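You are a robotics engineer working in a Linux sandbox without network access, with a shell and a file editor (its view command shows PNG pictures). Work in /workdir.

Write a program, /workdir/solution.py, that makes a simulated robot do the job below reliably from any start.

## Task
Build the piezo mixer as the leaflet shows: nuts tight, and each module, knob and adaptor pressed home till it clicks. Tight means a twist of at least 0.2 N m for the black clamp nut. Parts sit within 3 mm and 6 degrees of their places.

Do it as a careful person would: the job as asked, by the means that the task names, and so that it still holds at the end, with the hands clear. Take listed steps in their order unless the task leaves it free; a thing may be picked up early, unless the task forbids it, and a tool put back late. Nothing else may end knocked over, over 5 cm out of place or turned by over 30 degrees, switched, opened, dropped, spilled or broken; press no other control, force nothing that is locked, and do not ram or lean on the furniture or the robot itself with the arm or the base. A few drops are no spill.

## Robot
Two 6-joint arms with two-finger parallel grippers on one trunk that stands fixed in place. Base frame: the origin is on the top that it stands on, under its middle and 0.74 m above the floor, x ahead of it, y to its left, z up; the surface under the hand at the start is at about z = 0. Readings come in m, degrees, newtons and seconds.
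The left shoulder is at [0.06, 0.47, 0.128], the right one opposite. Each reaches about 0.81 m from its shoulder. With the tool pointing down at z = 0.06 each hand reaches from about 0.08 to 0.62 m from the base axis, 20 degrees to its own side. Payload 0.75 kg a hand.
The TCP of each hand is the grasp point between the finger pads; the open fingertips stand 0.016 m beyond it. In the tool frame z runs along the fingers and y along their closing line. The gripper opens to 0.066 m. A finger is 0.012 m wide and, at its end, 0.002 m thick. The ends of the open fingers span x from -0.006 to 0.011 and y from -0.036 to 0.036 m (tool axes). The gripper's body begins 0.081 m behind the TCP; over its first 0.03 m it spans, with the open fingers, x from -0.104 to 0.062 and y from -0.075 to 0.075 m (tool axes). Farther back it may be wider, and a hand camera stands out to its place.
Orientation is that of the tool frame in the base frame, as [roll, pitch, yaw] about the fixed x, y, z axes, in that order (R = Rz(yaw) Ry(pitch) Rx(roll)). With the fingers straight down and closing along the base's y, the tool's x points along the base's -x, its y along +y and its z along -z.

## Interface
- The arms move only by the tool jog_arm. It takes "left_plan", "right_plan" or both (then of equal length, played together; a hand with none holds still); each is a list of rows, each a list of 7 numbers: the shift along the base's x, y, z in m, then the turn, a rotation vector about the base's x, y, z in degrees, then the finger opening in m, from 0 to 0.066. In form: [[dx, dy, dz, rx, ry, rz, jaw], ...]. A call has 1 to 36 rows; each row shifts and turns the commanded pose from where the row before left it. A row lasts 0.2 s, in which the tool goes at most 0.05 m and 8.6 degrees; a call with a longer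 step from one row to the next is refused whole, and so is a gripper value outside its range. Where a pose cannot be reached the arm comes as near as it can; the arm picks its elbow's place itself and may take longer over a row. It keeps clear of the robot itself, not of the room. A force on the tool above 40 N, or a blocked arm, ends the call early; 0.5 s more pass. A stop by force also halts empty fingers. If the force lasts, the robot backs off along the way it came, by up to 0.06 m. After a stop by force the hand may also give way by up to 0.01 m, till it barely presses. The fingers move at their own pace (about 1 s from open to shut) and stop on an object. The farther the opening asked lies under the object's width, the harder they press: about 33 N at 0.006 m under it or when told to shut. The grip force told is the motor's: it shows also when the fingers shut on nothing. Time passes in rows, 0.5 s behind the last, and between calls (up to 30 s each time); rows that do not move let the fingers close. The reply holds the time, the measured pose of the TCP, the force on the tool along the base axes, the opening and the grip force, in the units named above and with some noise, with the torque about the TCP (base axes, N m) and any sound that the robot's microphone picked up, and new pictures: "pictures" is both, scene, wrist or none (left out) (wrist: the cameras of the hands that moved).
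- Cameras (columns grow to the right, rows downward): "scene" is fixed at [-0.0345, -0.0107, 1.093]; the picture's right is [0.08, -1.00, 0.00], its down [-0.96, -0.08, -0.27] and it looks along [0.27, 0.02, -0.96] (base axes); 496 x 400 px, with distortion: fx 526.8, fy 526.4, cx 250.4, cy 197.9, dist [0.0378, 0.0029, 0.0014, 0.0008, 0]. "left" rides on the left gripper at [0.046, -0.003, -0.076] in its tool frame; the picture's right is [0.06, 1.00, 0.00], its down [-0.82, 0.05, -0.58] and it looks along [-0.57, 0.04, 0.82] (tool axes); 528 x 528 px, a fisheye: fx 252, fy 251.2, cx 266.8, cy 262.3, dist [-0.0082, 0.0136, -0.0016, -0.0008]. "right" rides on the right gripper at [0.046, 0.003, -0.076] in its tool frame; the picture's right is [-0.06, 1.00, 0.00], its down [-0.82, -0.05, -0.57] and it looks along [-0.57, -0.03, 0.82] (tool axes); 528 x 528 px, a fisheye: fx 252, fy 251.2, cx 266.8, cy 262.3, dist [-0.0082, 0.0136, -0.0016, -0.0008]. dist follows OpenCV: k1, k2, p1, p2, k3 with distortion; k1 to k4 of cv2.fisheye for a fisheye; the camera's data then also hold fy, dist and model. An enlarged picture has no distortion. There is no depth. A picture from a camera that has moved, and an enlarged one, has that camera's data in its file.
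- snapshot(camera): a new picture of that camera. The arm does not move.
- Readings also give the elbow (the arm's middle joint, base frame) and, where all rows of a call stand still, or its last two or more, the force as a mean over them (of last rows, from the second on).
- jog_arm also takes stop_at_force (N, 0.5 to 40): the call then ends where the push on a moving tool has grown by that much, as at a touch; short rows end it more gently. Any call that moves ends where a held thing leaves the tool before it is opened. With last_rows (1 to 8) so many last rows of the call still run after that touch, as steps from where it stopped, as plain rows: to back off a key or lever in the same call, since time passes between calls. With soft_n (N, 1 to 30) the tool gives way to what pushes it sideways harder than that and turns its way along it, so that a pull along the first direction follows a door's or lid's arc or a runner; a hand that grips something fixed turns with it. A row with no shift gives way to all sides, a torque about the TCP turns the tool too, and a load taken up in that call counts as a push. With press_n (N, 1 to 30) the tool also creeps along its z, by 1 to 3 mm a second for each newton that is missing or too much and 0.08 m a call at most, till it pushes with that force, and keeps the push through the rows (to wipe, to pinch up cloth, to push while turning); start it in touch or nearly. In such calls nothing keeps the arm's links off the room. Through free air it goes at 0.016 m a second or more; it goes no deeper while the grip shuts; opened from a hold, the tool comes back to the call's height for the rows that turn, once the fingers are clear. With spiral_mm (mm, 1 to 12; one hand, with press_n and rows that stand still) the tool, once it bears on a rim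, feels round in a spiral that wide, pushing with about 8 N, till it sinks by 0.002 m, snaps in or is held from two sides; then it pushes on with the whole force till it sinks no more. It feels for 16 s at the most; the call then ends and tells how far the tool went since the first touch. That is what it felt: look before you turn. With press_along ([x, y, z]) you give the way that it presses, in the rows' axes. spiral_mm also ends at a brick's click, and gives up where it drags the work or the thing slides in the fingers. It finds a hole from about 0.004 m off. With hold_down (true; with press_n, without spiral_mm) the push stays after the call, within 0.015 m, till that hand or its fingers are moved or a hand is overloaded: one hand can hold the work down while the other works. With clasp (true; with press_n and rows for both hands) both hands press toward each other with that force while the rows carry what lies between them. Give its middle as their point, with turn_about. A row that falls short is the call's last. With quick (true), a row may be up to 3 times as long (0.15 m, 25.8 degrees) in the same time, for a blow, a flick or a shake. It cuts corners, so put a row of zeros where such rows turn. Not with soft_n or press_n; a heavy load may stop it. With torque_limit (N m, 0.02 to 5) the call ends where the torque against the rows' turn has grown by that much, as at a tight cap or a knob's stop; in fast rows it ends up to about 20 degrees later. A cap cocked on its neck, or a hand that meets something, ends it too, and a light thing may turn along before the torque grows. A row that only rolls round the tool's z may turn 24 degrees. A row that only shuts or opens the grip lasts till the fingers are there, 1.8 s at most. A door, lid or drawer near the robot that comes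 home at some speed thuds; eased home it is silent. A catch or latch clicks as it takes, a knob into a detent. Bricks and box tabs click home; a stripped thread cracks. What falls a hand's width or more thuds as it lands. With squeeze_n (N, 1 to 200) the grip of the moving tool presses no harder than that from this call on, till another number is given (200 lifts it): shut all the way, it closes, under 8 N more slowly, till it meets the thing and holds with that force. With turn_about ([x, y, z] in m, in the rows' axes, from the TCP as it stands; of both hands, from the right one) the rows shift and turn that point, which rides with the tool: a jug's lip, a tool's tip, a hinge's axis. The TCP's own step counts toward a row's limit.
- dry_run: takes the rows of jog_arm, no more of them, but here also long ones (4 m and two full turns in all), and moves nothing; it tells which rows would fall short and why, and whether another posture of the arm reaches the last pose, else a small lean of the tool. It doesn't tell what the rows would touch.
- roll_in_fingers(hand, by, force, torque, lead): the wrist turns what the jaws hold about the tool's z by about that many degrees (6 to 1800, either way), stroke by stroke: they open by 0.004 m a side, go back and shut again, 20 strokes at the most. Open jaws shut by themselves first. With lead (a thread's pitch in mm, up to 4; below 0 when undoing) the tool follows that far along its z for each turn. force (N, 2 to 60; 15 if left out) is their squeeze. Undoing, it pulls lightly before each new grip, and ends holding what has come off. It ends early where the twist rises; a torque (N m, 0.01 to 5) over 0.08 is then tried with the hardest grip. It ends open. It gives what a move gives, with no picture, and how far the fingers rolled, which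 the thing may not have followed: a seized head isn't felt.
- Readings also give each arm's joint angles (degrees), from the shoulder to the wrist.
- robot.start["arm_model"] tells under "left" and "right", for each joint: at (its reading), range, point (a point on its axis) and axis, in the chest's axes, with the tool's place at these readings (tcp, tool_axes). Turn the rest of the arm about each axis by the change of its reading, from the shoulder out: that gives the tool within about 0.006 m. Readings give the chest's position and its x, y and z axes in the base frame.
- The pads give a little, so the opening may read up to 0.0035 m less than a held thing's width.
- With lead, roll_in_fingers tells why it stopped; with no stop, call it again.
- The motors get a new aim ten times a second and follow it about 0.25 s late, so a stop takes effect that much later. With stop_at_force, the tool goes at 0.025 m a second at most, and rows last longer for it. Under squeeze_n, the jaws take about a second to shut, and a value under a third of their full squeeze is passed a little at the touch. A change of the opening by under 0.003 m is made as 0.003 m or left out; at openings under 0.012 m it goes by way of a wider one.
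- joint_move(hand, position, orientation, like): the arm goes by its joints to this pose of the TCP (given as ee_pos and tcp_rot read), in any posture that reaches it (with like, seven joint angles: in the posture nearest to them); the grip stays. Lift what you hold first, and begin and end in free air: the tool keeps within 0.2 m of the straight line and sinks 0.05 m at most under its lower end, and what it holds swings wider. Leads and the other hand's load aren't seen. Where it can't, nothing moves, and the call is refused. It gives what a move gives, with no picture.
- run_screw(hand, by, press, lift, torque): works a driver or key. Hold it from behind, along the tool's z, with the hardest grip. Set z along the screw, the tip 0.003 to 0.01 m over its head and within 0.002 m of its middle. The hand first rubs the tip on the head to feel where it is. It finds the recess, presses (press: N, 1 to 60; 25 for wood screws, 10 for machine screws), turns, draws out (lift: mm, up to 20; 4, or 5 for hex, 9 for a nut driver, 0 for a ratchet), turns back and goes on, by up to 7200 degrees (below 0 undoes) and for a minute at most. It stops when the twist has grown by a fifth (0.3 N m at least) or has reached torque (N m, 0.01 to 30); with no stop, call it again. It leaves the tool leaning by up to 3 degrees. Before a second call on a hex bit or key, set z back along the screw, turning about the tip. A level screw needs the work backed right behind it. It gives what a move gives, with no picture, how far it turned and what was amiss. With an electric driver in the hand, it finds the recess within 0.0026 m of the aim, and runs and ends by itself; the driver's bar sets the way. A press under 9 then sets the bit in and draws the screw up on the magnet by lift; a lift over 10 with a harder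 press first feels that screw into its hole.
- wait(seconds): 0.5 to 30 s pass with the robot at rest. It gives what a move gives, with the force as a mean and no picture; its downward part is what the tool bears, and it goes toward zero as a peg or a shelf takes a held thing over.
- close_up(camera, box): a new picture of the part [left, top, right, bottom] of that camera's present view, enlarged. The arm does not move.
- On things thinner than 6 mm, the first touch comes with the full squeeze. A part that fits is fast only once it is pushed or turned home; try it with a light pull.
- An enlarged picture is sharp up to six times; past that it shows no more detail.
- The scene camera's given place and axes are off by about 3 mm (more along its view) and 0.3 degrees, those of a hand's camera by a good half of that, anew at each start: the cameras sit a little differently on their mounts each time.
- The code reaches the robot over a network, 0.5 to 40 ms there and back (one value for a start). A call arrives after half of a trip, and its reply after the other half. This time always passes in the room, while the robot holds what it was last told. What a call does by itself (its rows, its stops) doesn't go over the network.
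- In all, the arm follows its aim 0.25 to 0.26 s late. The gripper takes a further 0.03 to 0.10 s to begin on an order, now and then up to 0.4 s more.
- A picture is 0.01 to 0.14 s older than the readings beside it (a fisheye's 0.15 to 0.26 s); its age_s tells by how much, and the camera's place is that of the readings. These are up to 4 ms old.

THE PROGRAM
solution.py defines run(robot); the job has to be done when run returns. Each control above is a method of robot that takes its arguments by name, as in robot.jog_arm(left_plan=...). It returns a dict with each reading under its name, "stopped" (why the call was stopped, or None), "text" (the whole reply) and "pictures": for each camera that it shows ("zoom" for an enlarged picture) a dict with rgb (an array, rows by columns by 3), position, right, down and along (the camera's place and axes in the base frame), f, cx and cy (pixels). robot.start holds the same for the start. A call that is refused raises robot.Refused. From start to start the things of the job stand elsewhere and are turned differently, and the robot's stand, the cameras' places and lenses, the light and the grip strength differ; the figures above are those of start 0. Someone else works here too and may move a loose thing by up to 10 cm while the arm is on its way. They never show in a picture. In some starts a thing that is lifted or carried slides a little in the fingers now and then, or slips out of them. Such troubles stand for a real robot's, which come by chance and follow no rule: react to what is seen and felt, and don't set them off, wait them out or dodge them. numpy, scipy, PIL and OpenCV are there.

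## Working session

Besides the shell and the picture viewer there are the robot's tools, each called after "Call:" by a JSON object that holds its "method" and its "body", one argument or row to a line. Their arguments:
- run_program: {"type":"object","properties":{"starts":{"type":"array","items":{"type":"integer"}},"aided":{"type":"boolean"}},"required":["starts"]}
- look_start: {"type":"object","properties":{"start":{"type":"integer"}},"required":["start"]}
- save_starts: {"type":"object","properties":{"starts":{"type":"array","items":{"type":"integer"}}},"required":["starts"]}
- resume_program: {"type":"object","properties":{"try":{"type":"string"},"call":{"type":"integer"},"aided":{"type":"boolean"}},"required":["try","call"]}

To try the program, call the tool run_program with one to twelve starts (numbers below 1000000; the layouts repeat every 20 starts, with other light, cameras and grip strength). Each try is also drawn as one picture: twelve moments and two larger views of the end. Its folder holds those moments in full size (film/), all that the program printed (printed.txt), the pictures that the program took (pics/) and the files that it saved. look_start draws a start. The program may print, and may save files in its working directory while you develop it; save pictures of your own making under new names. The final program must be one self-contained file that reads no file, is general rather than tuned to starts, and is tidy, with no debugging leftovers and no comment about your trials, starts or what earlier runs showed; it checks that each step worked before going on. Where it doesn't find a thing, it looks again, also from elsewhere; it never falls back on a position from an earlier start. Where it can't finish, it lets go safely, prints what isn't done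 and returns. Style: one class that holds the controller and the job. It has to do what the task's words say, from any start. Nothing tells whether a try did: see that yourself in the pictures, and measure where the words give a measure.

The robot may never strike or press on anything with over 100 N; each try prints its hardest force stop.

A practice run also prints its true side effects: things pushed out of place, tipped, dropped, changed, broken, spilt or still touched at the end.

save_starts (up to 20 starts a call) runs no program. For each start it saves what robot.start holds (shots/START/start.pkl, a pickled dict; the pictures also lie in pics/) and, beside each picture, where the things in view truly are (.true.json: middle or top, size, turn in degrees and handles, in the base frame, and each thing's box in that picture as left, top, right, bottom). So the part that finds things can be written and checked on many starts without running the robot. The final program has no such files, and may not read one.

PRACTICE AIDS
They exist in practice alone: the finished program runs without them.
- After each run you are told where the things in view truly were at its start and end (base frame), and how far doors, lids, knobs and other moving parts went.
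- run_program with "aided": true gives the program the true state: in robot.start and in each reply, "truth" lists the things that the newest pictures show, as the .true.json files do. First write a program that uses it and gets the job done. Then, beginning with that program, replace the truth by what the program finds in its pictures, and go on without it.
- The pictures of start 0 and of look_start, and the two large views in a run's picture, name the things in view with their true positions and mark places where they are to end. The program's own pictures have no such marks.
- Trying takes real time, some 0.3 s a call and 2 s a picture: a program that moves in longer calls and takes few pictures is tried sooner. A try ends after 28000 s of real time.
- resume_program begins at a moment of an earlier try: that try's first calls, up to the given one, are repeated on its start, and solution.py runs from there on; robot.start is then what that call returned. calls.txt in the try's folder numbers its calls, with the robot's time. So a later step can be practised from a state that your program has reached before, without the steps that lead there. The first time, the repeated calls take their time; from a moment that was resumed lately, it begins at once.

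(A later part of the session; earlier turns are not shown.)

Call:
{"method": "run_program", "body": {
  "starts": [221,223,224,229,230,232,236,237,220,238,234,228],
  "aided": true
}}

```text
start 221: the program ran to its end; ended at 2097 s after 921 calls; force stops 0; side effects: none; picture: runs/039_start221/film.png
truly, at the start (base frame, m): locking bar middle [0.398, 0.01, 0.021], turned -90.0 degrees; red module middle [0.365, 0.334, 0.025], turned 104.0 degrees; yellow module middle [0.321, -0.155, 0.032], turned -94.0 degrees; green module middle [0.32, 0.245, 0.032], turned -88.0 degrees; blue module middle [0.321, -0.22, 0.032], turned -90.0 degrees; white module middle [0.342, 0.175, 0.025], turned -79.0 degrees; red gain knob middle [0.251, 0.202, 0.018], turned -157.0 degrees; yellow gain knob middle [0.265, 0.287, 0.018], turned 91.0 degrees; green gain knob middle [0.121, -0.194, 0.018], turned -93.0 degrees; blue gain knob middle [0.13, 0.275, 0.018], turned 21.0 degrees; white master knob middle [0.189, -0.202, 0.018], turned 99.0 degrees; gold jack adaptor middle [0.149, 0.076, 0.041], turned -88.0 degrees; gold jack adaptor middle [0.149, 0.032, 0.041], turned -89.0 degrees; gold jack adaptor middle [0.149, -0.012, 0.041], turned -91.0 degrees; gold jack adaptor middle [0.149, -0.056, 0.041], turned -91.0 degrees; black clamp nut middle [0.411, -0.274, 0.016], turned 110.0 degrees
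truly, at the end (base frame, m): locking bar middle [0.33, 0.009, 0.055], turned -90.0 degrees; red module middle [0.296, 0.082, 0.042], turned -91.0 degrees; yellow module middle [0.296, 0.046, 0.042], turned -90.0 degrees; green module middle [0.295, 0.01, 0.042], turned -90.0 degrees; blue module middle [0.295, -0.026, 0.042], turned -90.0 degrees; white module middle [0.295, -0.062, 0.042], turned -90.0 degrees; red gain knob middle [0.27, 0.082, 0.059], turned -104.0 degrees; yellow gain knob middle [0.27, 0.046, 0.059], turned 57.0 degrees; green gain knob middle [0.27, 0.01, 0.059], turned 177.0 degrees; blue gain knob middle [0.27, -0.026, 0.059], turned 72.0 degrees; white master knob middle [0.269, -0.062, 0.059], turned 92.0 degrees; gold jack adaptor middle [0.221, 0.082, 0.052], turned -71.0 degrees; gold jack adaptor middle [0.221, 0.046, 0.052], turned -95.0 degrees; gold jack adaptor middle [0.221, 0.01, 0.052], turned -96.0 degrees; gold jack adaptor middle [0.221, -0.026, 0.052], turned -87.0 degrees; black clamp nut middle [0.331, 0.116, 0.068], turned -134.0 degrees
Trying again: the clamp nut is not where it had been.
end calls 921 t 2097 cpu 167 rss 222 left {}

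start 223: the program ran to its end; ended at 2648 s after 1144 calls; force stops 0; side effects: none; picture: runs/039_start223/film.png
truly, at the start (base frame, m): locking bar middle [0.498, -0.04, 0.021], turned -90.0 degrees; red module middle [0.461, 0.283, 0.025], turned 43.0 degrees; yellow module middle [0.421, -0.205, 0.032], turned -94.0 degrees; green module middle [0.42, 0.195, 0.032], turned -88.0 degrees; blue module middle [0.491, -0.313, 0.025], turned -67.0 degrees; white module middle [0.42, 0.13, 0.032], turned -86.0 degrees; red gain knob middle [0.298, 0.141, 0.018], turned 58.0 degrees; yellow gain knob middle [0.161, 0.232, 0.009], turned -79.0 degrees; green gain knob middle [0.26, -0.438, 0.009], turned 114.0 degrees; blue gain knob middle [0.274, 0.259, 0.018], turned 125.0 degrees; white master knob middle [0.257, -0.308, 0.018], turned 118.0 degrees; gold jack adaptor middle [0.249, 0.026, 0.041], turned -88.0 degrees; gold jack adaptor middle [0.249, -0.018, 0.041], turned -89.0 degrees; gold jack adaptor middle [0.249, -0.062, 0.041], turned -91.0 degrees; gold jack adaptor middle [0.249, -0.106, 0.041], turned -91.0 degrees; black clamp nut middle [0.51, -0.217, 0.016], turned -16.0 degrees
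truly, at the end (base frame, m): locking bar middle [0.429, -0.04, 0.055], turned -90.0 degrees; red module middle [0.394, 0.032, 0.042], turned -89.0 degrees; yellow module middle [0.394, -0.004, 0.042], turned -90.0 degrees; green module middle [0.394, -0.04, 0.042], turned -90.0 degrees; blue module middle [0.394, -0.076, 0.042], turned -90.0 degrees; white module middle [0.394, -0.112, 0.042], turned -90.0 degrees; red gain knob middle [0.368, 0.032, 0.059], turned 88.0 degrees; yellow gain knob middle [0.368, -0.004, 0.059], turned -18.0 degrees; green gain knob middle [0.368, -0.04, 0.059], turned 135.0 degrees; blue gain knob middle [0.369, -0.076, 0.059], turned 69.0 degrees; white master knob middle [0.369, -0.112, 0.059], turned 85.0 degrees; gold jack adaptor middle [0.319, 0.032, 0.052], turned -75.0 degrees; gold jack adaptor middle [0.319, -0.004, 0.052], turned -95.0 degrees; gold jack adaptor middle [0.319, -0.076, 0.052], turned -107.0 degrees; gold jack adaptor middle [0.319, -0.04, 0.052], turned -104.0 degrees; black clamp nut middle [0.43, -0.146, 0.068], turned -134.0 degrees

end calls 1144 t 2648 cpu 200 rss 217 left {}

start 224: the program ran to its end; ended at 2239 s after 990 calls; force stops 1, the hardest at 40 N; side effects: none; picture: runs/039_start224/film.png
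truly, at the start (base frame, m): locking bar middle [0.448, -0.04, 0.021], turned -90.0 degrees; red module middle [0.426, 0.324, 0.016], turned 80.0 degrees; yellow module middle [0.371, -0.205, 0.032], turned -94.0 degrees; green module middle [0.37, 0.195, 0.032], turned -88.0 degrees; blue module middle [0.371, -0.27, 0.032], turned -90.0 degrees; white module middle [0.37, 0.13, 0.032], turned -86.0 degrees; red gain knob middle [0.255, 0.357, 0.009], turned 178.0 degrees; yellow gain knob middle [0.31, 0.324, 0.009], turned -54.0 degrees; green gain knob middle [0.192, -0.232, 0.018], turned -42.0 degrees; blue gain knob middle [0.221, 0.262, 0.018], turned 10.0 degrees; white master knob middle [0.335, -0.313, 0.018], turned 120.0 degrees; gold jack adaptor middle [0.199, 0.026, 0.041], turned -88.0 degrees; gold jack adaptor middle [0.199, -0.018, 0.041], turned -89.0 degrees; gold jack adaptor middle [0.199, -0.062, 0.041], turned -91.0 degrees; gold jack adaptor middle [0.199, -0.106, 0.041], turned -91.0 degrees; black clamp nut middle [0.427, -0.344, 0.016], turned 59.0 degrees
truly, at the end (base frame, m): locking bar middle [0.374, -0.043, 0.055], turned -92.0 degrees; red module middle [0.342, 0.03, 0.042], turned -93.0 degrees; yellow module middle [0.34, -0.006, 0.042], turned -92.0 degrees; green module middle [0.339, -0.042, 0.042], turned -92.0 degrees; blue module middle [0.337, -0.078, 0.042], turned -93.0 degrees; white module middle [0.335, -0.114, 0.042], turned -93.0 degrees; red gain knob middle [0.316, 0.031, 0.059], turned 178.0 degrees; yellow gain knob middle [0.315, -0.005, 0.059], turned -36.0 degrees; green gain knob middle [0.313, -0.041, 0.059], turned -62.0 degrees; blue gain knob middle [0.312, -0.077, 0.059], turned 168.0 degrees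; white master knob middle [0.31, -0.113, 0.059], turned 85.0 degrees; gold jack adaptor middle [0.267, 0.033, 0.052], turned -99.0 degrees; gold jack adaptor middle [0.266, -0.003, 0.052], turned -88.0 degrees; gold jack adaptor middle [0.263, -0.075, 0.052], turned -97.0 degrees; gold jack adaptor middle [0.264, -0.039, 0.052], turned -96.0 degrees; black clamp nut middle [0.379, 0.062, 0.068], turned 153.0 degrees
Trying again: the left hand stopped: stopped in row 3 (left hand): the force on the tool passed its limit at 40 N (the readings are from after the sto
end calls 990 t 2239 cpu 179 rss 219 left {}

start 229: the program ran to its end; ended at 2283 s after 1006 calls; force stops 0; side effects: none; picture: runs/039_start229/film.png
truly, at the start (base frame, m): locking bar middle [0.448, -0.04, 0.021], turned -90.0 degrees; red module middle [0.37, 0.26, 0.032], turned -86.0 degrees; yellow module middle [0.414, -0.243, 0.025], turned -4.0 degrees; green module middle [0.37, 0.195, 0.032], turned -88.0 degrees; blue module middle [0.377, -0.417, 0.016], turned 42.0 degrees; white module middle [0.413, 0.33, 0.016], turned -74.0 degrees; red gain knob middle [0.206, 0.174, 0.018], turned -174.0 degrees; yellow gain knob middle [0.33, 0.118, 0.018], turned -134.0 degrees; green gain knob middle [0.259, -0.422, 0.009], turned -134.0 degrees; blue gain knob middle [0.207, 0.356, 0.009], turned 169.0 degrees; white master knob middle [0.232, -0.269, 0.018], turned -166.0 degrees; gold jack adaptor middle [0.199, 0.026, 0.041], turned -88.0 degrees; gold jack adaptor middle [0.199, -0.018, 0.041], turned -89.0 degrees; gold jack adaptor middle [0.199, -0.062, 0.041], turned -91.0 degrees; gold jack adaptor middle [0.199, -0.106, 0.041], turned -91.0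 degrees; black clamp nut middle [0.359, -0.216, 0.016], turned 42.0 degrees
truly, at the end (base frame, m): locking bar middle [0.379, -0.037, 0.055], turned -89.0 degrees; red module middle [0.342, 0.034, 0.042], turned -89.0 degrees; yellow module middle [0.342, -0.002, 0.042], turned -89.0 degrees; green module middle [0.343, -0.038, 0.042], turned -89.0 degrees; blue module middle [0.344, -0.074, 0.042], turned -90.0 degrees; white module middle [0.344, -0.11, 0.042], turned -89.0 degrees; red gain knob middle [0.316, 0.033, 0.059], turned -135.0 degrees; yellow gain knob middle [0.317, -0.003, 0.059], turned -68.0 degrees; green gain knob middle [0.318, -0.039, 0.059], turned -111.0 degrees; blue gain knob middle [0.318, -0.074, 0.059], turned -33.0 degrees; white master knob middle [0.319, -0.111, 0.059], turned 158.0 degrees; gold jack adaptor middle [0.267, 0.032, 0.052], turned -100.0 degrees; gold jack adaptor middle [0.268, -0.004, 0.052], turned -98.0 degrees; gold jack adaptor middle [0.269, -0.076, 0.052], turned -113.0 degrees; gold jack adaptor middle [0.268, -0.04, 0.052], turned -107.0 degrees; black clamp nut middle [0.381, -0.143, 0.068], turned 80.0 degrees
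Trying again: the knob is not quite home.
end calls 1006 t 2282 cpu 185 rss 222 left {}

start 230: the program ran to its end; ended at 2338 s after 1009 calls; force stops 0; side effects: none; picture: runs/039_start230/film.png
truly, at the start (base frame, m): locking bar middle [0.398, 0.01, 0.021], turned -90.0 degrees; red module middle [0.312, 0.323, 0.025], turned -143.0 degrees; yellow module middle [0.321, -0.155, 0.032], turned -94.0 degrees; green module middle [0.32, 0.245, 0.032], turned -88.0 degrees; blue module middle [0.322, -0.291, 0.025], turned -13.0 degrees; white module middle [0.32, 0.18, 0.032], turned -86.0 degrees; red gain knob middle [0.148, 0.214, 0.018], turned 74.0 degrees; yellow gain knob middle [0.201, 0.229, 0.018], turned -77.0 degrees; green gain knob middle [0.186, -0.374, 0.009], turned 71.0 degrees; blue gain knob middle [0.05, 0.225, 0.009], turned 110.0 degrees; white master knob middle [0.234, -0.27, 0.018], turned -114.0 degrees; gold jack adaptor middle [0.149, 0.076, 0.041], turned -88.0 degrees; gold jack adaptor middle [0.149, 0.032, 0.041], turned -89.0 degrees; gold jack adaptor middle [0.149, -0.012, 0.041], turned -91.0 degrees; gold jack adaptor middle [0.149, -0.056, 0.041], turned -91.0 degrees; black clamp nut middle [0.408, -0.325, 0.016], turned 78.0 degrees
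truly, at the end (base frame, m): locking bar middle [0.324, 0.001, 0.055], turned -93.0 degrees; red module middle [0.293, 0.076, 0.042], turned -94.0 degrees; yellow module middle [0.291, 0.04, 0.042], turned -93.0 degrees; green module middle [0.289, 0.004, 0.042], turned -94.0 degrees; blue module middle [0.286, -0.032, 0.042], turned -93.0 degrees; white module middle [0.284, -0.068, 0.042], turned -94.0 degrees; red gain knob middle [0.268, 0.077, 0.059], turned 159.0 degrees; yellow gain knob middle [0.266, 0.041, 0.059], turned -93.0 degrees; green gain knob middle [0.263, 0.006, 0.059], turned 117.0 degrees; blue gain knob middle [0.261, -0.03, 0.059], turned 148.0 degrees; white master knob middle [0.258, -0.066, 0.059], turned -128.0 degrees; gold jack adaptor middle [0.219, 0.081, 0.052], turned -81.0 degrees; gold jack adaptor middle [0.217, 0.045, 0.052], turned -94.0 degrees; gold jack adaptor middle [0.214, 0.009, 0.052], turned -97.0 degrees; gold jack adaptor middle [0.212, -0.027, 0.052], turned -104.0 degrees; black clamp nut middle [0.317, -0.104, 0.068], turned 177.0 degrees
Trying again: the module is not where it had been.
end calls 1009 t 2338 cpu 184 rss 216 left {}

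start 232: the program ran to its end; ended at 2571 s after 1125 calls; force stops 0; side effects: none; picture: runs/039_start232/film.png
truly, at the start (base frame, m): locking bar middle [0.448, -0.04, 0.021], turned -90.0 degrees; red module middle [0.416, 0.34, 0.016], turned -149.0 degrees; yellow module middle [0.371, -0.205, 0.032], turned -94.0 degrees; green module middle [0.37, 0.195, 0.032], turned -88.0 degrees; blue module middle [0.396, -0.403, 0.016], turned -92.0 degrees; white module middle [0.37, 0.13, 0.032], turned -86.0 degrees; red gain knob middle [0.25, 0.119, 0.018], turned -176.0 degrees; yellow gain knob middle [0.175, 0.247, 0.018], turned -125.0 degrees; green gain knob middle [0.24, -0.291, 0.018], turned -120.0 degrees; blue gain knob middle [0.314, 0.364, 0.009], turned -179.0 degrees; white master knob middle [0.332, -0.322, 0.018], turned 4.0 degrees; gold jack adaptor middle [0.199, 0.026, 0.041], turned -88.0 degrees; gold jack adaptor middle [0.199, -0.018, 0.041], turned -89.0 degrees; gold jack adaptor middle [0.199, -0.062, 0.041], turned -91.0 degrees; gold jack adaptor middle [0.199, -0.106, 0.041], turned -91.0 degrees; black clamp nut middle [0.405, -0.303, 0.016], turned 25.0 degrees
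truly, at the end (base frame, m): locking bar middle [0.38, -0.039, 0.055], turned -90.0 degrees; red module middle [0.343, 0.032, 0.042], turned -90.0 degrees; yellow module middle [0.343, -0.004, 0.042], turned -90.0 degrees; green module middle [0.343, -0.04, 0.042], turned -90.0 degrees; blue module middle [0.343, -0.076, 0.042], turned -90.0 degrees; white module middle [0.344, -0.112, 0.042], turned -90.0 degrees; red gain knob middle [0.318, 0.032, 0.059], turned -133.0 degrees; yellow gain knob middle [0.318, -0.004, 0.059], turned -107.0 degrees; green gain knob middle [0.318, -0.04, 0.059], turned -102.0 degrees; blue gain knob middle [0.318, -0.076, 0.059], turned 27.0 degrees; white master knob middle [0.318, -0.112, 0.059], turned -25.0 degrees; gold jack adaptor middle [0.269, 0.032, 0.052], turned -71.0 degrees; gold jack adaptor middle [0.269, -0.004, 0.052], turned -98.0 degrees; gold jack adaptor middle [0.269, -0.076, 0.052], turned -110.0 degrees; gold jack adaptor middle [0.269, -0.04, 0.052], turned -98.0 degrees; black clamp nut middle [0.379, 0.066, 0.068], turned 125.0 degrees
Trying again: the module slipped out of the right hand.
Trying again: the module slipped out of the right hand.
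Trying again: the clamp nut is not quite home.
end calls 1125 t 2571 cpu 211 rss 222 left {}

start 236: the program ran to its end; ended at 2556 s after 1105 calls; force stops 0; side effects: none; picture: runs/039_start236/film.png
truly, at the start (base frame, m): locking bar middle [0.448, 0.01, 0.021], turned -90.0 degrees; red module middle [0.416, 0.252, 0.025], turned -70.0 degrees; yellow module middle [0.46, -0.293, 0.025], turned 21.0 degrees; green module middle [0.359, 0.178, 0.025], turned 72.0 degrees; blue module middle [0.438, -0.192, 0.025], turned -37.0 degrees; white module middle [0.401, 0.383, 0.016], turned -95.0 degrees; red gain knob middle [0.18, 0.244, 0.018], turned 100.0 degrees; yellow gain knob middle [0.274, 0.426, 0.009], turned 84.0 degrees; green gain knob middle [0.156, -0.189, 0.018], turned 50.0 degrees; blue gain knob middle [0.306, 0.387, 0.009], turned -115.0 degrees; white master knob middle [0.203, -0.222, 0.018], turned 76.0 degrees; gold jack adaptor middle [0.199, 0.076, 0.041], turned -88.0 degrees; gold jack adaptor middle [0.199, 0.032, 0.041], turned -89.0 degrees; gold jack adaptor middle [0.199, -0.012, 0.041], turned -91.0 degrees; gold jack adaptor middle [0.199, -0.056, 0.041], turned -91.0 degrees; black clamp nut middle [0.398, -0.384, 0.007], turned -113.0 degrees
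truly, at the end (base frame, m): locking bar middle [0.38, 0.013, 0.055], turned -89.0 degrees; red module middle [0.342, 0.084, 0.042], turned -88.0 degrees; yellow module middle [0.343, 0.048, 0.042], turned -88.0 degrees; green module middle [0.343, 0.012, 0.042], turned -88.0 degrees; blue module middle [0.344, -0.024, 0.042], turned -89.0 degrees; white module middle [0.345, -0.06, 0.042], turned -89.0 degrees; red gain knob middle [0.316, 0.083, 0.059], turned 96.0 degrees; yellow gain knob middle [0.317, 0.047, 0.059], turned 100.0 degrees; green gain knob middle [0.318, 0.011, 0.059], turned -7.0 degrees; blue gain knob middle [0.319, -0.024, 0.059], turned -114.0 degrees; white master knob middle [0.319, -0.06, 0.059], turned 35.0 degrees; gold jack adaptor middle [0.267, 0.082, 0.052], turned -81.0 degrees; gold jack adaptor middle [0.268, 0.047, 0.052], turned -83.0 degrees; gold jack adaptor middle [0.269, 0.01, 0.052], turned -92.0 degrees; gold jack adaptor middle [0.27, -0.026, 0.052], turned -91.0 degrees; black clamp nut middle [0.381, -0.093, 0.068], turned -38.0 degrees
Trying again: the module slipped out of the left hand.
end calls 1105 t 2556 cpu 200 rss 220 left {}

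start 237: the program ran to its end; ended at 2420 s after 1063 calls; force stops 0; side effects: none; picture: runs/039_start237/film.png
truly, at the start (base frame, m): locking bar middle [0.448, -0.04, 0.021], turned -90.0 degrees; red module middle [0.37, 0.26, 0.032], turned -86.0 degrees; yellow module middle [0.364, -0.243, 0.025], turned 0.0 degrees; green module middle [0.401, 0.346, 0.016], turned -127.0 degrees; blue module middle [0.473, -0.312, 0.025], turned -133.0 degrees; white module middle [0.356, 0.15, 0.025], turned -110.0 degrees; red gain knob middle [0.272, 0.337, 0.009], turned 104.0 degrees; yellow gain knob middle [0.261, 0.29, 0.018], turned -29.0 degrees; green gain knob middle [0.316, -0.329, 0.018], turned -173.0 degrees; blue gain knob middle [0.259, 0.23, 0.018], turned 23.0 degrees; white master knob middle [0.271, -0.35, 0.018], turned 127.0 degrees; gold jack adaptor middle [0.199, 0.026, 0.041], turned -88.0 degrees; gold jack adaptor middle [0.199, -0.018, 0.041], turned -89.0 degrees; gold jack adaptor middle [0.199, -0.062, 0.041], turned -91.0 degrees; gold jack adaptor middle [0.199, -0.106, 0.041], turned -91.0 degrees; black clamp nut middle [0.382, -0.371, 0.016], turned -124.0 degrees
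truly, at the end (base frame, m): locking bar middle [0.376, -0.041, 0.055], turned -90.0 degrees; red module middle [0.341, 0.032, 0.042], turned -90.0 degrees; yellow module middle [0.341, -0.004, 0.042], turned -90.0 degrees; green module middle [0.341, -0.04, 0.042], turned -90.0 degrees; blue module middle [0.341, -0.076, 0.042], turned -90.0 degrees; white module middle [0.341, -0.112, 0.042], turned -90.0 degrees; red gain knob middle [0.316, 0.032, 0.059], turned 124.0 degrees; yellow gain knob middle [0.316, -0.004, 0.059], turned -58.0 degrees; green gain knob middle [0.316, -0.04, 0.059], turned 174.0 degrees; blue gain knob middle [0.316, -0.076, 0.059], turned -175.0 degrees; white master knob middle [0.316, -0.112, 0.059], turned 97.0 degrees; gold jack adaptor middle [0.267, 0.032, 0.052], turned -74.0 degrees; gold jack adaptor middle [0.267, -0.004, 0.052], turned -88.0 degrees; gold jack adaptor middle [0.267, -0.076, 0.052], turned -92.0 degrees; gold jack adaptor middle [0.267, -0.04, 0.052], turned -84.0 degrees; black clamp nut middle [0.377, -0.146, 0.068], turned -131.0 degrees
Trying again: the clamp nut is not where it had been.
end calls 1063 t 2420 cpu 191 rss 219 left {}

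start 220: the program ran to its end; ended at 2443 s after 1068 calls; force stops 0; side effects: none; picture: runs/039_start220/film.png
truly, at the start (base frame, m): locking bar middle [0.448, 0.01, 0.021], turned -90.0 degrees; red module middle [0.4, 0.361, 0.023], turned 120.0 degrees; yellow module middle [0.37, -0.155, 0.032], turned -94.0 degrees; green module middle [0.383, 0.23, 0.025], turned -93.0 degrees; blue module middle [0.376, -0.214, 0.025], turned -83.0 degrees; white module middle [0.496, 0.285, 0.019], turned 0.0 degrees; red gain knob middle [0.138, 0.221, 0.009], turned -92.0 degrees; yellow gain knob middle [0.209, 0.254, 0.018], turned 142.0 degrees; green gain knob middle [0.25, -0.299, 0.018], turned 130.0 degrees; blue gain knob middle [0.312, 0.194, 0.018], turned -51.0 degrees; white master knob middle [0.253, -0.378, 0.009], turned -55.0 degrees; gold jack adaptor middle [0.199, 0.076, 0.041], turned -88.0 degrees; gold jack adaptor middle [0.199, 0.032, 0.041], turned -89.0 degrees; gold jack adaptor middle [0.199, -0.012, 0.041], turned -91.0 degrees; gold jack adaptor middle [0.199, -0.056, 0.041], turned -91.0 degrees; black clamp nut middle [0.532, -0.345, 0.007], turned 4.0 degrees
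truly, at the end (base frame, m): locking bar middle [0.378, 0.008, 0.055], turned -91.0 degrees; red module middle [0.343, 0.081, 0.042], turned -91.0 degrees; yellow module middle [0.343, 0.045, 0.042], turned -91.0 degrees; green module middle [0.342, 0.009, 0.042], turned -91.0 degrees; blue module middle [0.342, -0.027, 0.042], turned -90.0 degrees; white module middle [0.342, -0.063, 0.042], turned -90.0 degrees; red gain knob middle [0.318, 0.081, 0.059], turned 35.0 degrees; yellow gain knob middle [0.317, 0.045, 0.059], turned 120.0 degrees; green gain knob middle [0.317, 0.009, 0.059], turned 94.0 degrees; blue gain knob middle [0.317, -0.027, 0.059], turned -112.0 degrees; white master knob middle [0.316, -0.063, 0.059], turned -17.0 degrees; gold jack adaptor middle [0.269, 0.082, 0.052], turned -81.0 degrees; gold jack adaptor middle [0.268, 0.046, 0.052], turned -88.0 degrees; gold jack adaptor middle [0.268, 0.01, 0.052], turned -90.0 degrees; gold jack adaptor middle [0.268, -0.026, 0.052], turned -89.0 degrees; black clamp nut middle [0.379, 0.115, 0.068], turned 136.0 degrees

end calls 1068 t 2443 cpu 201 rss 216 left {}

start 238: the program ran to its end; ended at 2795 s after 1206 calls; force stops 0; side effects: none; picture: runs/039_start238/film.png
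truly, at the start (base frame, m): locking bar middle [0.448, -0.04, 0.021], turned -90.0 degrees; red module middle [0.438, 0.327, 0.018], turned 108.0 degrees; yellow module middle [0.383, -0.392, 0.023], turned -130.0 degrees; green module middle [0.362, 0.241, 0.025], turned 83.0 degrees; blue module middle [0.371, -0.27, 0.032], turned -90.0 degrees; white module middle [0.37, 0.13, 0.032], turned -86.0 degrees; red gain knob middle [0.142, 0.198, 0.009], turned -88.0 degrees; yellow gain knob middle [0.236, 0.234, 0.018], turned 152.0 degrees; green gain knob middle [0.255, -0.291, 0.018], turned 96.0 degrees; blue gain knob middle [0.193, 0.245, 0.018], turned -178.0 degrees; white master knob middle [0.277, -0.418, 0.009], turned -37.0 degrees; gold jack adaptor middle [0.199, 0.026, 0.041], turned -88.0 degrees; gold jack adaptor middle [0.199, -0.018, 0.041], turned -89.0 degrees; gold jack adaptor middle [0.199, -0.062, 0.041], turned -91.0 degrees; gold jack adaptor middle [0.199, -0.106, 0.041], turned -91.0 degrees; black clamp nut middle [0.471, -0.307, 0.016], turned -63.0 degrees
truly, at the end (base frame, m): locking bar middle [0.381, -0.039, 0.055], turned -90.0 degrees; red module middle [0.345, 0.032, 0.042], turned -90.0 degrees; yellow module middle [0.345, -0.004, 0.042], turned -90.0 degrees; green module middle [0.345, -0.04, 0.042], turned -90.0 degrees; blue module middle [0.344, -0.076, 0.042], turned -90.0 degrees; white module middle [0.344, -0.112, 0.042], turned -90.0 degrees; red gain knob middle [0.319, 0.032, 0.059], turned -21.0 degrees; yellow gain knob middle [0.319, -0.004, 0.059], turned 178.0 degrees; green gain knob middle [0.319, -0.04, 0.059], turned 116.0 degrees; blue gain knob middle [0.319, -0.076, 0.059], turned -174.0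 degrees; white master knob middle [0.319, -0.112, 0.059], turned -26.0 degrees; gold jack adaptor middle [0.27, 0.032, 0.052], turned -74.0 degrees; gold jack adaptor middle [0.27, -0.004, 0.052], turned -86.0 degrees; gold jack adaptor middle [0.27, -0.04, 0.052], turned -104.0 degrees; gold jack adaptor middle [0.27, -0.076, 0.052], turned -93.0 degrees; black clamp nut middle [0.38, -0.146, 0.068], turned -35.0 degrees
Trying again: the right hand stopped: out of reach.
Trying again: the right hand stopped: out of reach.
Trying again: the right hand stopped: out of reach.
Trying again: the right hand stopped: out of reach.
Trying again: the right hand stopped: out of reach.
end calls 1206 t 2795 cpu 222 rss 220 left {}

start 234: the program ran to its end; ended at 2094 s after 934 calls; force stops 0; side effects: none; picture: runs/039_start234/film.png
truly, at the start (base frame, m): locking bar middle [0.448, 0.01, 0.021], turned -90.0 degrees; red module middle [0.372, 0.384, 0.021], turned 152.0 degrees; yellow module middle [0.371, -0.155, 0.032], turned -94.0 degrees; green module middle [0.37, 0.245, 0.032], turned -88.0 degrees; blue module middle [0.371, -0.22, 0.032], turned -90.0 degrees; white module middle [0.37, 0.18, 0.032], turned -86.0 degrees; red gain knob middle [0.133, 0.225, 0.009], turned 91.0 degrees; yellow gain knob middle [0.203, 0.307, 0.018], turned -100.0 degrees; green gain knob middle [0.288, -0.195, 0.018], turned -70.0 degrees; blue gain knob middle [0.241, 0.224, 0.018], turned -49.0 degrees; white master knob middle [0.202, -0.28, 0.018], turned -128.0 degrees; gold jack adaptor middle [0.199, 0.076, 0.041], turned -88.0 degrees; gold jack adaptor middle [0.199, 0.032, 0.041], turned -89.0 degrees; gold jack adaptor middle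 [0.199, -0.012, 0.041], turned -91.0 degrees; gold jack adaptor middle [0.199, -0.056, 0.041], turned -91.0 degrees; black clamp nut middle [0.277, -0.153, 0.016], turned -114.0 degrees
truly, at the end (base frame, m): locking bar middle [0.379, 0.008, 0.055], turned -91.0 degrees; red module middle [0.344, 0.081, 0.042], turned -91.0 degrees; yellow module middle [0.343, 0.045, 0.042], turned -91.0 degrees; green module middle [0.343, 0.009, 0.042], turned -91.0 degrees; blue module middle [0.342, -0.027, 0.042], turned -91.0 degrees; white module middle [0.342, -0.063, 0.042], turned -91.0 degrees; red gain knob middle [0.318, 0.082, 0.059], turned -87.0 degrees; yellow gain knob middle [0.318, 0.046, 0.059], turned 144.0 degrees; green gain knob middle [0.317, 0.01, 0.059], turned -49.0 degrees; blue gain knob middle [0.317, -0.026, 0.059], turned -52.0 degrees; white master knob middle [0.316, -0.063, 0.059], turned -177.0 degrees; gold jack adaptor middle [0.269, 0.082, 0.052], turned -76.0 degrees; gold jack adaptor middle [0.269, 0.046, 0.052], turned -74.0 degrees; gold jack adaptor middle [0.268, -0.026, 0.052], turned -91.0 degrees; gold jack adaptor middle [0.268, 0.01, 0.052], turned -79.0 degrees; black clamp nut middle [0.377, -0.097, 0.068], turned 139.0 degrees

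end calls 934 t 2094 cpu 170 rss 215 left {}

start 228: the program ran to its end; ended at 2706 s after 1158 calls; force stops 0; side effects: none; picture: runs/039_start228/film.png
truly, at the start (base frame, m): locking bar middle [0.448, -0.04, 0.021], turned -90.0 degrees; red module middle [0.358, 0.358, 0.016], turned 116.0 degrees; yellow module middle [0.401, -0.252, 0.025], turned -145.0 degrees; green module middle [0.396, 0.19, 0.025], turned -79.0 degrees; blue module middle [0.442, -0.413, 0.021], turned -169.0 degrees; white module middle [0.449, 0.263, 0.025], turned -67.0 degrees; red gain knob middle [0.278, 0.314, 0.009], turned 175.0 degrees; yellow gain knob middle [0.1, 0.245, 0.009], turned -44.0 degrees; green gain knob middle [0.258, -0.224, 0.018], turned 74.0 degrees; blue gain knob middle [0.205, 0.166, 0.018], turned 160.0 degrees; white master knob middle [0.195, -0.23, 0.018], turned 85.0 degrees; gold jack adaptor middle [0.199, 0.026, 0.041], turned -88.0 degrees; gold jack adaptor middle [0.199, -0.018, 0.041], turned -89.0 degrees; gold jack adaptor middle [0.199, -0.062, 0.041], turned -91.0 degrees; gold jack adaptor middle [0.199, -0.106, 0.041], turned -91.0 degrees; black clamp nut middle [0.357, -0.389, 0.009], turned -152.0 degrees
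truly, at the end (base frame, m): locking bar middle [0.376, -0.044, 0.055], turned -92.0 degrees; red module middle [0.342, 0.029, 0.042], turned -92.0 degrees; yellow module middle [0.341, -0.007, 0.042], turned -92.0 degrees; green module middle [0.339, -0.043, 0.042], turned -92.0 degrees; blue module middle [0.338, -0.079, 0.042], turned -92.0 degrees; white module middle [0.336, -0.115, 0.042], turned -92.0 degrees; red gain knob middle [0.317, 0.03, 0.059], turned -19.0 degrees; yellow gain knob middle [0.315, -0.006, 0.059], turned 10.0 degrees; green gain knob middle [0.314, -0.042, 0.059], turned 80.0 degrees; blue gain knob middle [0.312, -0.078, 0.059], turned 180.0 degrees; white master knob middle [0.311, -0.114, 0.059], turned 72.0 degrees; gold jack adaptor middle [0.268, 0.032, 0.052], turned -87.0 degrees; gold jack adaptor middle [0.266, -0.004, 0.052], turned -79.0 degrees; gold jack adaptor middle [0.263, -0.076, 0.052], turned -102.0 degrees; gold jack adaptor middle [0.265, -0.04, 0.052], turned -96.0 degrees; black clamp nut middle [0.379, 0.061, 0.068], turned 60.0 degrees
Trying again: the right hand has no free way.
Trying again: the clamp nut is not where it had been.
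Trying again: the right hand has no free way.
end calls 1158 t 2706 cpu 225 rss 225 left {}
```

```bash
cd /workdir && f(){ grep -n -B$2 -A$3 "$4" runs/039_start$1/log.txt | grep -v "== check" | sed 's/  */ /g; s/\[ /[/g' | cut -c1-${5:-200}; }; echo 224; f 224 9 8 "Trying"; echo 238; f 238 3 2 "Trying" 420
```

```text
224
445-[803] held blue knob 0.89/81 [315.7 -80.2 101.1] tilt 1 yaw 44 d [0.56 -0.24 0.13 0.13 -0.07 -0. ] 0.89/81 0.89/83
446-[804] console 0.58 [0.54 -0.73 0.41 0.11 0.04 -0.2 ]
447-[806] held blue knob 0.87/77 [313.6 -81.1 70.5] tilt 1 yaw 43 d [0.16 0.16 0.23 -0.02 0. 0. ] 0.87/77 0.87/78
448-[807] console 0.56 [0.04 0.35 0.09 0.11 0.02 0.04]
449-[815] over [-1.19 -0.51 2.75 0.11 -0.02 -0.07] F [-3.2 9.7 -2.4] gap 17.9
450-[816] in [1.46 0.19 -3.14 0.14 0.38 -0.13] F [3.1 -4.8 10.2] gap 17.9
451-[817] jog_arm {'press_n': 9, 'press_along': [0, 0, -1], 'spiral_mm': 3} the left tool went since the first touch: [0.001, -0.0017, -0.0046] | stopped in row 8 (left hand): it sank and bears again,
452-[817] spiral [3.28 0.85 -2.67 -0.02 1.96 -0.51] F [-2.6 7.3 -2.6] gap 17.7
453-[825] jog_arm {} heard: snap | stops so far: 1, the hardest at 40 N | stopped in row 3 (left hand): the force on the tool passed its limit at 40 N (the readings are from after the stop); the comma
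454:Trying again: the left hand stopped: stopped in row 3 (left hand): the force on the tool passed its limit at 40 N (the readings are from after the stop); the commanded pose is now the measured one
455-[826] jog_arm {} heard: pop | stops so far: 1, the hardest at 40 N
457-[826] move blue knob left w19 tilt 11->10 cost 20 blue
458-[829] held blue knob 0.81/57 [317.7 -81.1 101.7] tilt 3 yaw -122 d [-0.55 0.2 6.09 -1.59 1.91 -0.01] 0.37/5 0.81/57
460-[829] move blue knob left w19 tilt 9->12 cost 22 blue
461-[831] held blue knob 0.87/70 [316.2 -79.9 100.6] tilt 1 yaw -16 d [0.05 0.2 0.13 -0.13 0.01 0. ] 0.87/70 0.87/71
462-[832] console 0.54 [-1.92 1.27 0.21 -0.08 0.13 -0.67]
238
353-[599] move clamp nut right w25.6 tilt 15->15 cost 28 [103.7 -87.5 0.5] tilt 0 yaw 45
354-[603] near clamp nut 0.78/52 [186.8 -395. -0.7] tilt 1 yaw -115 d [-0.52 -0.13 -0.86 -0.67 0.6 0.03]
355-[605] jog_arm {} right hand out of reach, approached as far as the arm can: row 2 (row 2: the arm would meet the robot's body; short by 0.003 m and 0.0 degrees)
356:Trying again: the right hand stopped: out of reach.
358-[607] move clamp nut right w25.6 tilt 30->30 cost 31 [103.7 -87.5 0.5] tilt 0 yaw -135
359-[610] near clamp nut 0.79/61 [187.3 -395. -0.3] tilt 2 yaw -89 d [0.06 0.52 0.4 0.9 0.09 0.06]
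360-[613] jog_arm {} right hand out of reach, approached as far as the arm can: row 4 (row 4: the arm would meet the robot's body; short by 0.003 m and 0.0 degrees)
361:Trying again: the right hand stopped: out of reach.
363-[615] move clamp nut right w25.6 tilt 30->30 cost 33 [267.1 143.7 9.1] tilt 0 yaw 75
364-[619] near clamp nut 0.75/61 [187.7 -397.1 -1.5] tilt 1 yaw -86 d [2.09 0.25 -1.28 -2.25 -0.64 0.01]
365-[623] jog_arm {} right hand out of reach, approached as far as the arm can: row 3 (row 3: the arm would meet the robot's body; short by 0.003 m and 0.0 degrees)
366:Trying again: the right hand stopped: out of reach.
368-[625] move clamp nut right w25.6 tilt 30->30 cost 34 [267.1 143.7 9.1] tilt 0 yaw 75
369-[630] near clamp nut 0.78/66 [184.9 -394.9 -1.4] tilt 1 yaw -178 d [2.72 -2.27 0.2 -1. -0.37 -0. ]
370-[633] jog_arm {} right hand out of reach, approached as far as the arm can: row 4 (row 4: the arm would meet the robot's body; short by 0.003 m and 0.0 degrees)
371:Trying again: the right hand stopped: out of reach.
373-[635] move clamp nut right w25.6 tilt 15->15 cost 44 [103.7 -87.5 0.5] tilt 0 yaw 45
374-[639] near clamp nut 0.81/59 [186.5 -394.8 -0.3] tilt 1 yaw 48 d [1.21 -1.12 1.09 0.55 0.02 -0. ]
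375-[642] jog_arm {} right hand out of reach, approached as far as the arm can: row 4 (row 4: the arm would meet the robot's body; short by 0.003 m and 0.0 degrees)
376:Trying again: the right hand stopped: out of reach.
378-[644] move clamp nut right w25.6 tilt 30->30 cost 41 [267.1 143.7 9.1] tilt 0 yaw 75
```

```bash
cd /workdir && f(){ grep -n -B$2 -A$3 "$4" runs/039_start$1/log.txt | grep -v "== check" | sed 's/  */ /g; s/\[ /[/g' | cut -c1-${5:-200}; }; echo 228; f 228 3 5 "Trying" 170; echo 229;  f 229 9 8 "Trying" 170
```

```text
228
318-[462] held yellow module 0.70/138 [95.6 -218.5 65.1] tilt 79 yaw 61 d [-0.86 -0.04 0.06 -0.67 -0.21 0.02] 0.70/138 0.70/138
320-[462] move yellow module right w23.6 tilt 45->34 cost 25 [99.6 140.4 26.7] tilt 0 yaw 0
321:Trying again: the right hand has no free way.
323-[462] move yellow module right w23.6 tilt 45->34 cost 25 [99.6 140.2 26.7] tilt 0 yaw 30
324-[466] held yellow module 0.83/246 [100.6 139.4 74.8] tilt 1 yaw 30 d [-0.58 -0.16 -0.61 0.67 0.02 0.08] 0.83/246 0.84/248
325-[474] down [99.21 140.73 27.05] F [1.2 3. 6. ] gap 23.2
--
424-[686] move clamp nut left w25.6 tilt 0->0 cost 12 left
425-[693] near clamp nut 0.07/0 [107.5 -90.6 8.7] tilt 0 yaw 64 d [2.62 -6.33 8.93 -0.23 0.05 0. ]
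426:Trying again: the clamp nut is not where it had been.
428-[700] hunt 0.00/0 d 
429-[702] look [116. -185. 0.] clam 0.81/75 knob 0.32/5 [111.5 -181. -0.2] tilt 0 yaw -0
430-[704] look [116. -185. 0.] clam 0.72/49 knob 0.30/3 [111.8 -181.4 -0.5] tilt 3 yaw 0
431-[704] both clamp nut [0.75 0.82] [59, 74] [111.46 -181.01 -0.17] 1.0
--
439-[715] held clamp nut 0.84/72 [111. -179.6 49.7] tilt 0 yaw 178 d [1.1 0.5 0.4 -0.19 -0.01 -0. ] 0.84/72 0.85/73
441-[715] move clamp nut right w25.6 tilt 0->0 cost 26 [100.1 70.4 0.3] tilt 0 yaw 30
442:Trying again: the right hand has no free way.
444-[715] move clamp nut right w25.6 tilt 0->0 cost 26 [100.1 -89.6 0.4] tilt 0 yaw 45
445-[717] held clamp nut 0.81/63 [100.5 -89.2 49.5] tilt 0 yaw 45 d [-0.14 0.18 -0.29 -0.04 -0.09 -0. ] 0.81/63 0.80/62
446-[724] down [100.56 -89.88 -0.11] F [0.2 -1.5 13.7] gap 24.8
229
475-[839] console 0.66 [-0.28 0.21 -0. 0.01 0.06 -0.03]
476-[843] over [-0.06 0.39 1. 0.04 -0.03 -0.1 ] F [-1.1 2.8 1.2] gap 18.0
477-[844] in [1.11 0.63 -3.98 0.13 0.07 -0.1 ] F [2.4 -3.9 12.1] gap 18.0
478-[845] jog_arm {'press_n': 9, 'press_along': [0, 0, -1], 'spiral_mm': 3} the left tool went since the first touch: [0.0004, -0.001, -0.0041] | stopped in row 8 (left h
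479-[845] spiral [2.16 0.33 -4.35 1.05 2.16 -0.14] F [-4.2 7.8 -6.1] gap 18.0
480-[852] eased [-1.48 2.4 -28. ] F [2.1 -1.3 8.4] gap 17.5
481-[852] home [0.27 -0.7 -5.85 -1.87 -0.89 0.67] F [2.1 -1.3 8.4] gap 17.5 False
482-[855] console 0.65 [0.36 -0.11 0.41 0.01 -0.04 0.02]
483-[856] seated blue knob 0.88/84 [321.9 -72.8 52.3] tilt 0 yaw 2 d [0.05 1.05 7.46 1.45 0.77 -0.65] [-0.18 0.7 1.16 -0.43 -0.09 0. ] [0. 0. 0. 0.81]
484:Trying again: the knob is not quite home.
486-[857] move blue knob right w19 tilt 0->0 cost 13 blue
487-[864] near blue knob 0.86/95 [322.4 -72.3 51.8] tilt 1 yaw -138 d [-0.75 -0.08 -0.49 -0.25 0.54 0.01]
488-[865] console 0.68 [0.16 0.4 -0.54 0.04 -0.12 0.11]
489-[868] at [0.16 -0.47 0.02 -0.06 -0.26 0.03] F [0.1 0.7 1.6] gap 32.9
490-[870] shut [0.74 -0.38 0.34 -0.26 -0.06 -0.06] F [-1.3 -1.2 0.1] gap 17.8
492-[872] jog_arm {} heard: snap
```

```bash
cd /workdir && sed -n '378,392p' runs/039_start238/log.txt | grep -v "== check" | sed 's/  */ /g; s/\[ /[/g' | cut -c1-170; grep -n "^ *60[3-6]\b" runs/039_start238/calls.txt | cut -c1-250; cat tmp/ck.py; ls runs/039_start238/ck_59* runs/039_start238/ck_6[0-5]*; echo; cat runs/03[89]_*/log.txt | grep -B1 "] spiral" | grep -c "^\[.*spiral \["; for r in runs/03[89]_*; do awk '/\] move /{m=$3" "$4" "$5" "$6" "$8} /\] over/{o=$0} /\] spiral \[/{print m, "|", $0}' $r/log.txt; done | sed 's/  */ /g; s/\[ /[/g' | cut -c1-125 | head -50
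```

```text
[644] move clamp nut right w25.6 tilt 30->30 cost 41 [267.1 143.7 9.1] tilt 0 yaw 75
[648] near clamp nut 0.78/63 [186.6 -396.2 -0.1] tilt 0 yaw 49 d [-1.01 -1.01 0.18 -1.13 0.42 0.01]
[651] at [-0.92 -0.34 -0.3 0.1 0.12 -0.02] F [-0.7 0.2 3.1] gap 32.3
[653] shut [-1.09 -0.19 -0.09 0.19 0.12 -0.01] F [-1.1 -0.1 1. ] gap 24.8
[655] held clamp nut 0.72/44 [187.9 -397.3 49.7] tilt 0 yaw 49 d [0.34 -1.76 -0.41 0.04 -0.18 -0. ] 0.72/44 0.72/43
[655] move clamp nut right w25.6 tilt 30->30 cost 26 [267.1 143.7 9.1] tilt 0 yaw 30
[659] held clamp nut 0.67/33 [268.3 141.7 57.1] tilt 1 yaw 30 d [1.64 -1.25 -0.15 -0.21 0.24 -0. ] 0.67/33 0.70/37
[666] down [267.58 143.16 8.78] F [-0.4 -0.5 6.3] gap 24.8
[668] move clamp nut left w25.6 tilt 0->0 cost 12 left
[673] near clamp nut 0.77/67 [267. 140.8 8.4] tilt 0 yaw -110 d [2.39 0.24 -0.41 0.22 0.07 0. ]
[675] at [-0.19 -0.37 -1.05 -0.16 0.03 0.11] F [0.7 -0.7 2.6] gap 40.3
[677] shut [-0.12 -0.46 -0.85 0.04 0.03 0.11] F [-0.2 -1.3 1.9] gap 24.1
[679] held clamp nut 0.77/52 [267.5 139.7 59.5] tilt 1 yaw -110 d [0.01 -0.45 0.29 0.14 -0.14 0. ] 0.77/52 0.79/56
603:603 1455.8 s close_up
604:604 1458.7 s jog_arm
605:605 1459.6 s jog_arm
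606:606 1460.5 s jog_arm
import sys; sys.path.insert(0,'/workdir')
from t_run import *
def ck(run,call):
    f=sorted(glob.glob(f'/workdir/runs/{run}/ck_{call}_*.pkl'))[0]; n,d=Un(open(f,'rb')).load(); c=Job.__new__(Job); c.__dict__.update(d); return c
def vw(run,n,tag='*'):
    return SimpleNamespace(**Un(open(glob.glob(f'/workdir/runs/{run}/view_{n:04d}_{tag}.pkl')[0],'rb')).load())
runs/039_start238/ck_597_1441.2.pkl
runs/039_start238/ck_607_1462.9.pkl
runs/039_start238/ck_615_1480.4.pkl
runs/039_start238/ck_625_1507.0.pkl
runs/039_start238/ck_635_1538.0.pkl
runs/039_start238/ck_644_1563.1.pkl
runs/039_start238/ck_654_1587.2.pkl

52
yellow module right w23.6 15->15 | [197] spiral [-1.11 -0.45 -7.76 -0.45 -0.98 0.23] F [-1.9 -4. -0.5] gap 23.0
white module right w23.6 1->1 | [997] spiral [11.56 1.35 -16.97 1.21 -3.43 0.54] F [-0.9 -1. 3.7] gap 23.0
yellow knob left w19 1->1 | [868] spiral [-0.89 -0.47 -0.61 -0.29 -0.22 0.06] F [-1.1 2.9 3.8] gap 18.1
blue knob left w19 10->11 | [904] spiral [0.49 0.07 -1.21 -0.09 1.07 -0.5 ] F [-2.3 6.4 -1.5] gap 17.8
green module right w23.6 1->1 | [263] spiral [0.39 -0.05 -8.02 -0.31 -1.14 -0.27] F [-1.4 -1.5 0.5] gap 23.1
locking bar right w14 2->0 | [527] spiral [0.23 -0.09 -11.2 0.25 -1.08 -0.3 ] F [-1.6 -1.7 2.6] gap 13.3
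white module right w23.6 0->0 | [199] spiral [0.39 0.09 -8.81 0.25 -0.28 -0.13] F [-1.7 -1.2 0. ] gap 23.0
blue module right w23.6 1->1 | [315] spiral [0.36 0.28 -3.65 0.13 -0.38 -0.63] F [-3.7 -5.4 -3.7] gap 23.0
yellow module right w23.6 13->14 | [211] spiral [2. 0.19 -8.54 -0.19 0.73 -0.17] F [1.8 1.6 2.4] gap 23.0
blue knob left w19 1->0 | [748] spiral [-0.49 -0.01 -1.04 0.31 -0.47 0.23] F [2.3 -4.4 7.5] gap 17.9
yellow knob left w19 1->1 | [777] spiral [-0.73 -0.12 -0.97 0.03 -0.52 0.19] F [-1. 1.8 5.2] gap 17.9
red knob left w19 1->0 | [846] spiral [-0.83 -0.27 -0.76 0.02 -0.22 -0.18] F [0.2 1. 5.8] gap 17.9
green module right w23.6 1->0 | [344] spiral [-0.26 0.01 -8.3 -0.7 -0.27 -0.65] F [-1.4 -2.4 -0.3] gap 23.2
white knob right w19 1->0 | [1006] spiral [-0.82 0.18 -0.04 -0.6 -1.13 -0.14] F [-1.5 -1.6 5.5] gap 17.9
yellow module right w23.6 0->0 | [183] spiral [-0.25 -0.12 -7.74 -0.3 -0.17 0.04] F [-2.7 -5.3 -2.8] gap 23.2
green module left w23.6 15->15 | [224] spiral [-2.52 0.07 -7.64 -0.08 -0.05 0.02] F [-2.3 3.9 -0.7] gap 23.2
blue module right w23.6 1->1 | [353] spiral [-0.23 -0.13 -7.82 -0.29 -0.37 -0.22] F [-0.3 -0.2 1.5] gap 23.2
blue knob left w19 9->11 | [882] spiral [2.34 -0.13 -4.27 -0.31 3.03 -0.55] F [-3.5 5.9 -4.2] gap 17.8
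blue knob left w19 17->12 | [914] spiral [-0.09 -0.04 -1.03 0.41 0.57 -0.02] F [-2.4 4.5 1.5] gap 17.7
yellow knob left w19 1->1 | [807] spiral [-0.05 0.03 -1.24 0.13 -0.51 -0.09] F [-1.7 1.9 4.2] gap 17.9
blue knob left w19 11->10 | [866] spiral [-0.26 0.06 -1.03 -0.09 -1.1 0.04] F [-2.8 6.5 -2. ] gap 17.9
yellow knob left w19 1->0 | [918] spiral [-0.61 0.13 -0.83 0.11 -0.47 -0.04] F [-1. 1.2 4.6] gap 18.0
clamp nut left w25.6 0->1 | [640] spiral [-0.26 0.07 -6.06 -0.46 -0.41 -0.34] F [-0.4 0.5 3.5] gap 24.2
blue knob left w19 1->0 | [777] spiral [-0.44 -0.15 -0.91 0.22 -0.85 0.02] F [2.8 -5.1 6.6] gap 17.8
red knob left w19 1->0 | [809] spiral [-0. 0.09 0.39 0.21 -0.97 -0.17] F [-0.6 0.6 -0.2] gap 17.8
green knob right w19 0->1 | [843] spiral [-0.82 0.68 -1.04 0.21 0.25 -0.25] F [-1.1 -1.7 5.2] gap 17.9
yellow knob left w19 1->0 | [712] spiral [-0.11 0.1 -0.12 0.54 -1.11 -0.19] F [0.5 -0.7 3.3] gap 17.9
red knob left w19 1->1 | [801] spiral [-0.25 0.16 0.49 -0.3 -1.27 -0.27] F [-0.5 0.1 0.3] gap 17.9
white module right w23.6 0->1 | [341] spiral [0.46 0.41 -10.98 -0.34 -0.94 -0.35] F [0.2 0.4 -0.3] gap 23.1
green module left w23.6 15->16 | [242] spiral [2.76 0.67 -8.53 0.92 1.5 0.35] F [-1.6 2.6 -2.4] gap 23.2
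red module left w23.6 1->1 | [360] spiral [-0.15 -0.81 -8.31 -0.88 0.41 -0.7 ] F [-4. 4.2 -2.1] gap 23.2
white knob right w19 1->1 | [745] spiral [-0.96 0.3 -1.44 -0.11 -0.41 -0.05] F [0.6 -0.4 1.8] gap 18.0
yellow knob left w19 1->1 | [809] spiral [0.01 -0.3 -1.26 0.67 0.08 -0.08] F [-2.7 5. 0.7] gap 18.0
blue knob left w19 8->10 | [817] spiral [3.28 0.85 -2.67 -0.02 1.96 -0.51] F [-2.6 7.3 -2.6] gap 17.7
blue knob left w19 9->12 | [846] spiral [0. -0.39 -0.87 0.48 0.83 -0.33] F [-2.2 3.7 3.5] gap 17.5
red knob left w19 1->0 | [710] spiral [-0.43 0.05 -0.97 0.22 -0.53 0.11] F [-0.8 0.8 5.2] gap 18.0
yellow knob left w19 1->1 | [811] spiral [-0.32 -0.34 -1.06 0.18 -0.4 -0.18] F [-0.2 2.1 4.6] gap 17.8
blue knob left w19 9->10 | [845] spiral [2.16 0.33 -4.35 1.05 2.16 -0.14] F [-4.2 7.8 -6.1] gap 18.0
yellow module right w23.6 1->1 | [222] spiral [-0.18 0.11 -8.49 0.18 0.83 -0.52] F [0.9 1.7 1.9] gap 23.0
red knob left w19 0->0 | [819] spiral [-0.33 0.11 0.39 0.64 -0.19 -0.16] F [0.2 -0.4 2.7] gap 18.0
green knob right w19 10->10 | [855] spiral [-0.53 0.29 -1.06 -0.24 -0.16 -0.37] F [1.6 2.3 5.5] gap 17.8
red knob left w19 1->0 | [849] spiral [-0.46 -0.14 -1.04 -0.21 -0.58 -0.13] F [0. 1.2 4.6] gap 18.2
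yellow knob left w19 0->1 | [946] spiral [-0.71 -0.53 -0.69 0.51 -1.13 -0.33] F [-0.1 0.3 4.8] gap 18.2
blue knob left w19 9->10 | [981] spiral [1.2 0.8 -1.61 -0.22 0.93 0.16] F [0.4 2.3 -1.2] gap 18.2
white knob right w19 1->0 | [673] spiral [-0.1 -0.22 0.05 -0.48 -0.57 -0.12] F [0.2 0.3 1. ] gap 18.0
white module right w23.6 0->1 | [288] spiral [0.7 0.59 -10.53 -0.47 -0.8 -0.11] F [-0.3 -0.5 0.7] gap 23.2
green knob right w19 1->0 | [824] spiral [-0.35 0.05 -1.71 -0.2 -0.71 0.12] F [-3. -4.6 1. ] gap 18.1
yellow knob left w19 1->1 | [930] spiral [-1.15 -0.24 -0.41 -0.07 0.05 0.1 ] F [-0.6 0.9 6.9] gap 17.9
blue knob left w19 1->1 | [964] spiral [-1.1 0.12 0.74 -0.14 -0.57 0.27] F [-2.2 4.5 -1.4] gap 17.9
red knob left w19 1->1 | [840] spiral [-1.09 -0.39 -2.62 0.03 -0.89 -0.06] F [-0.3 -0.1 1.6] gap 17.9
```

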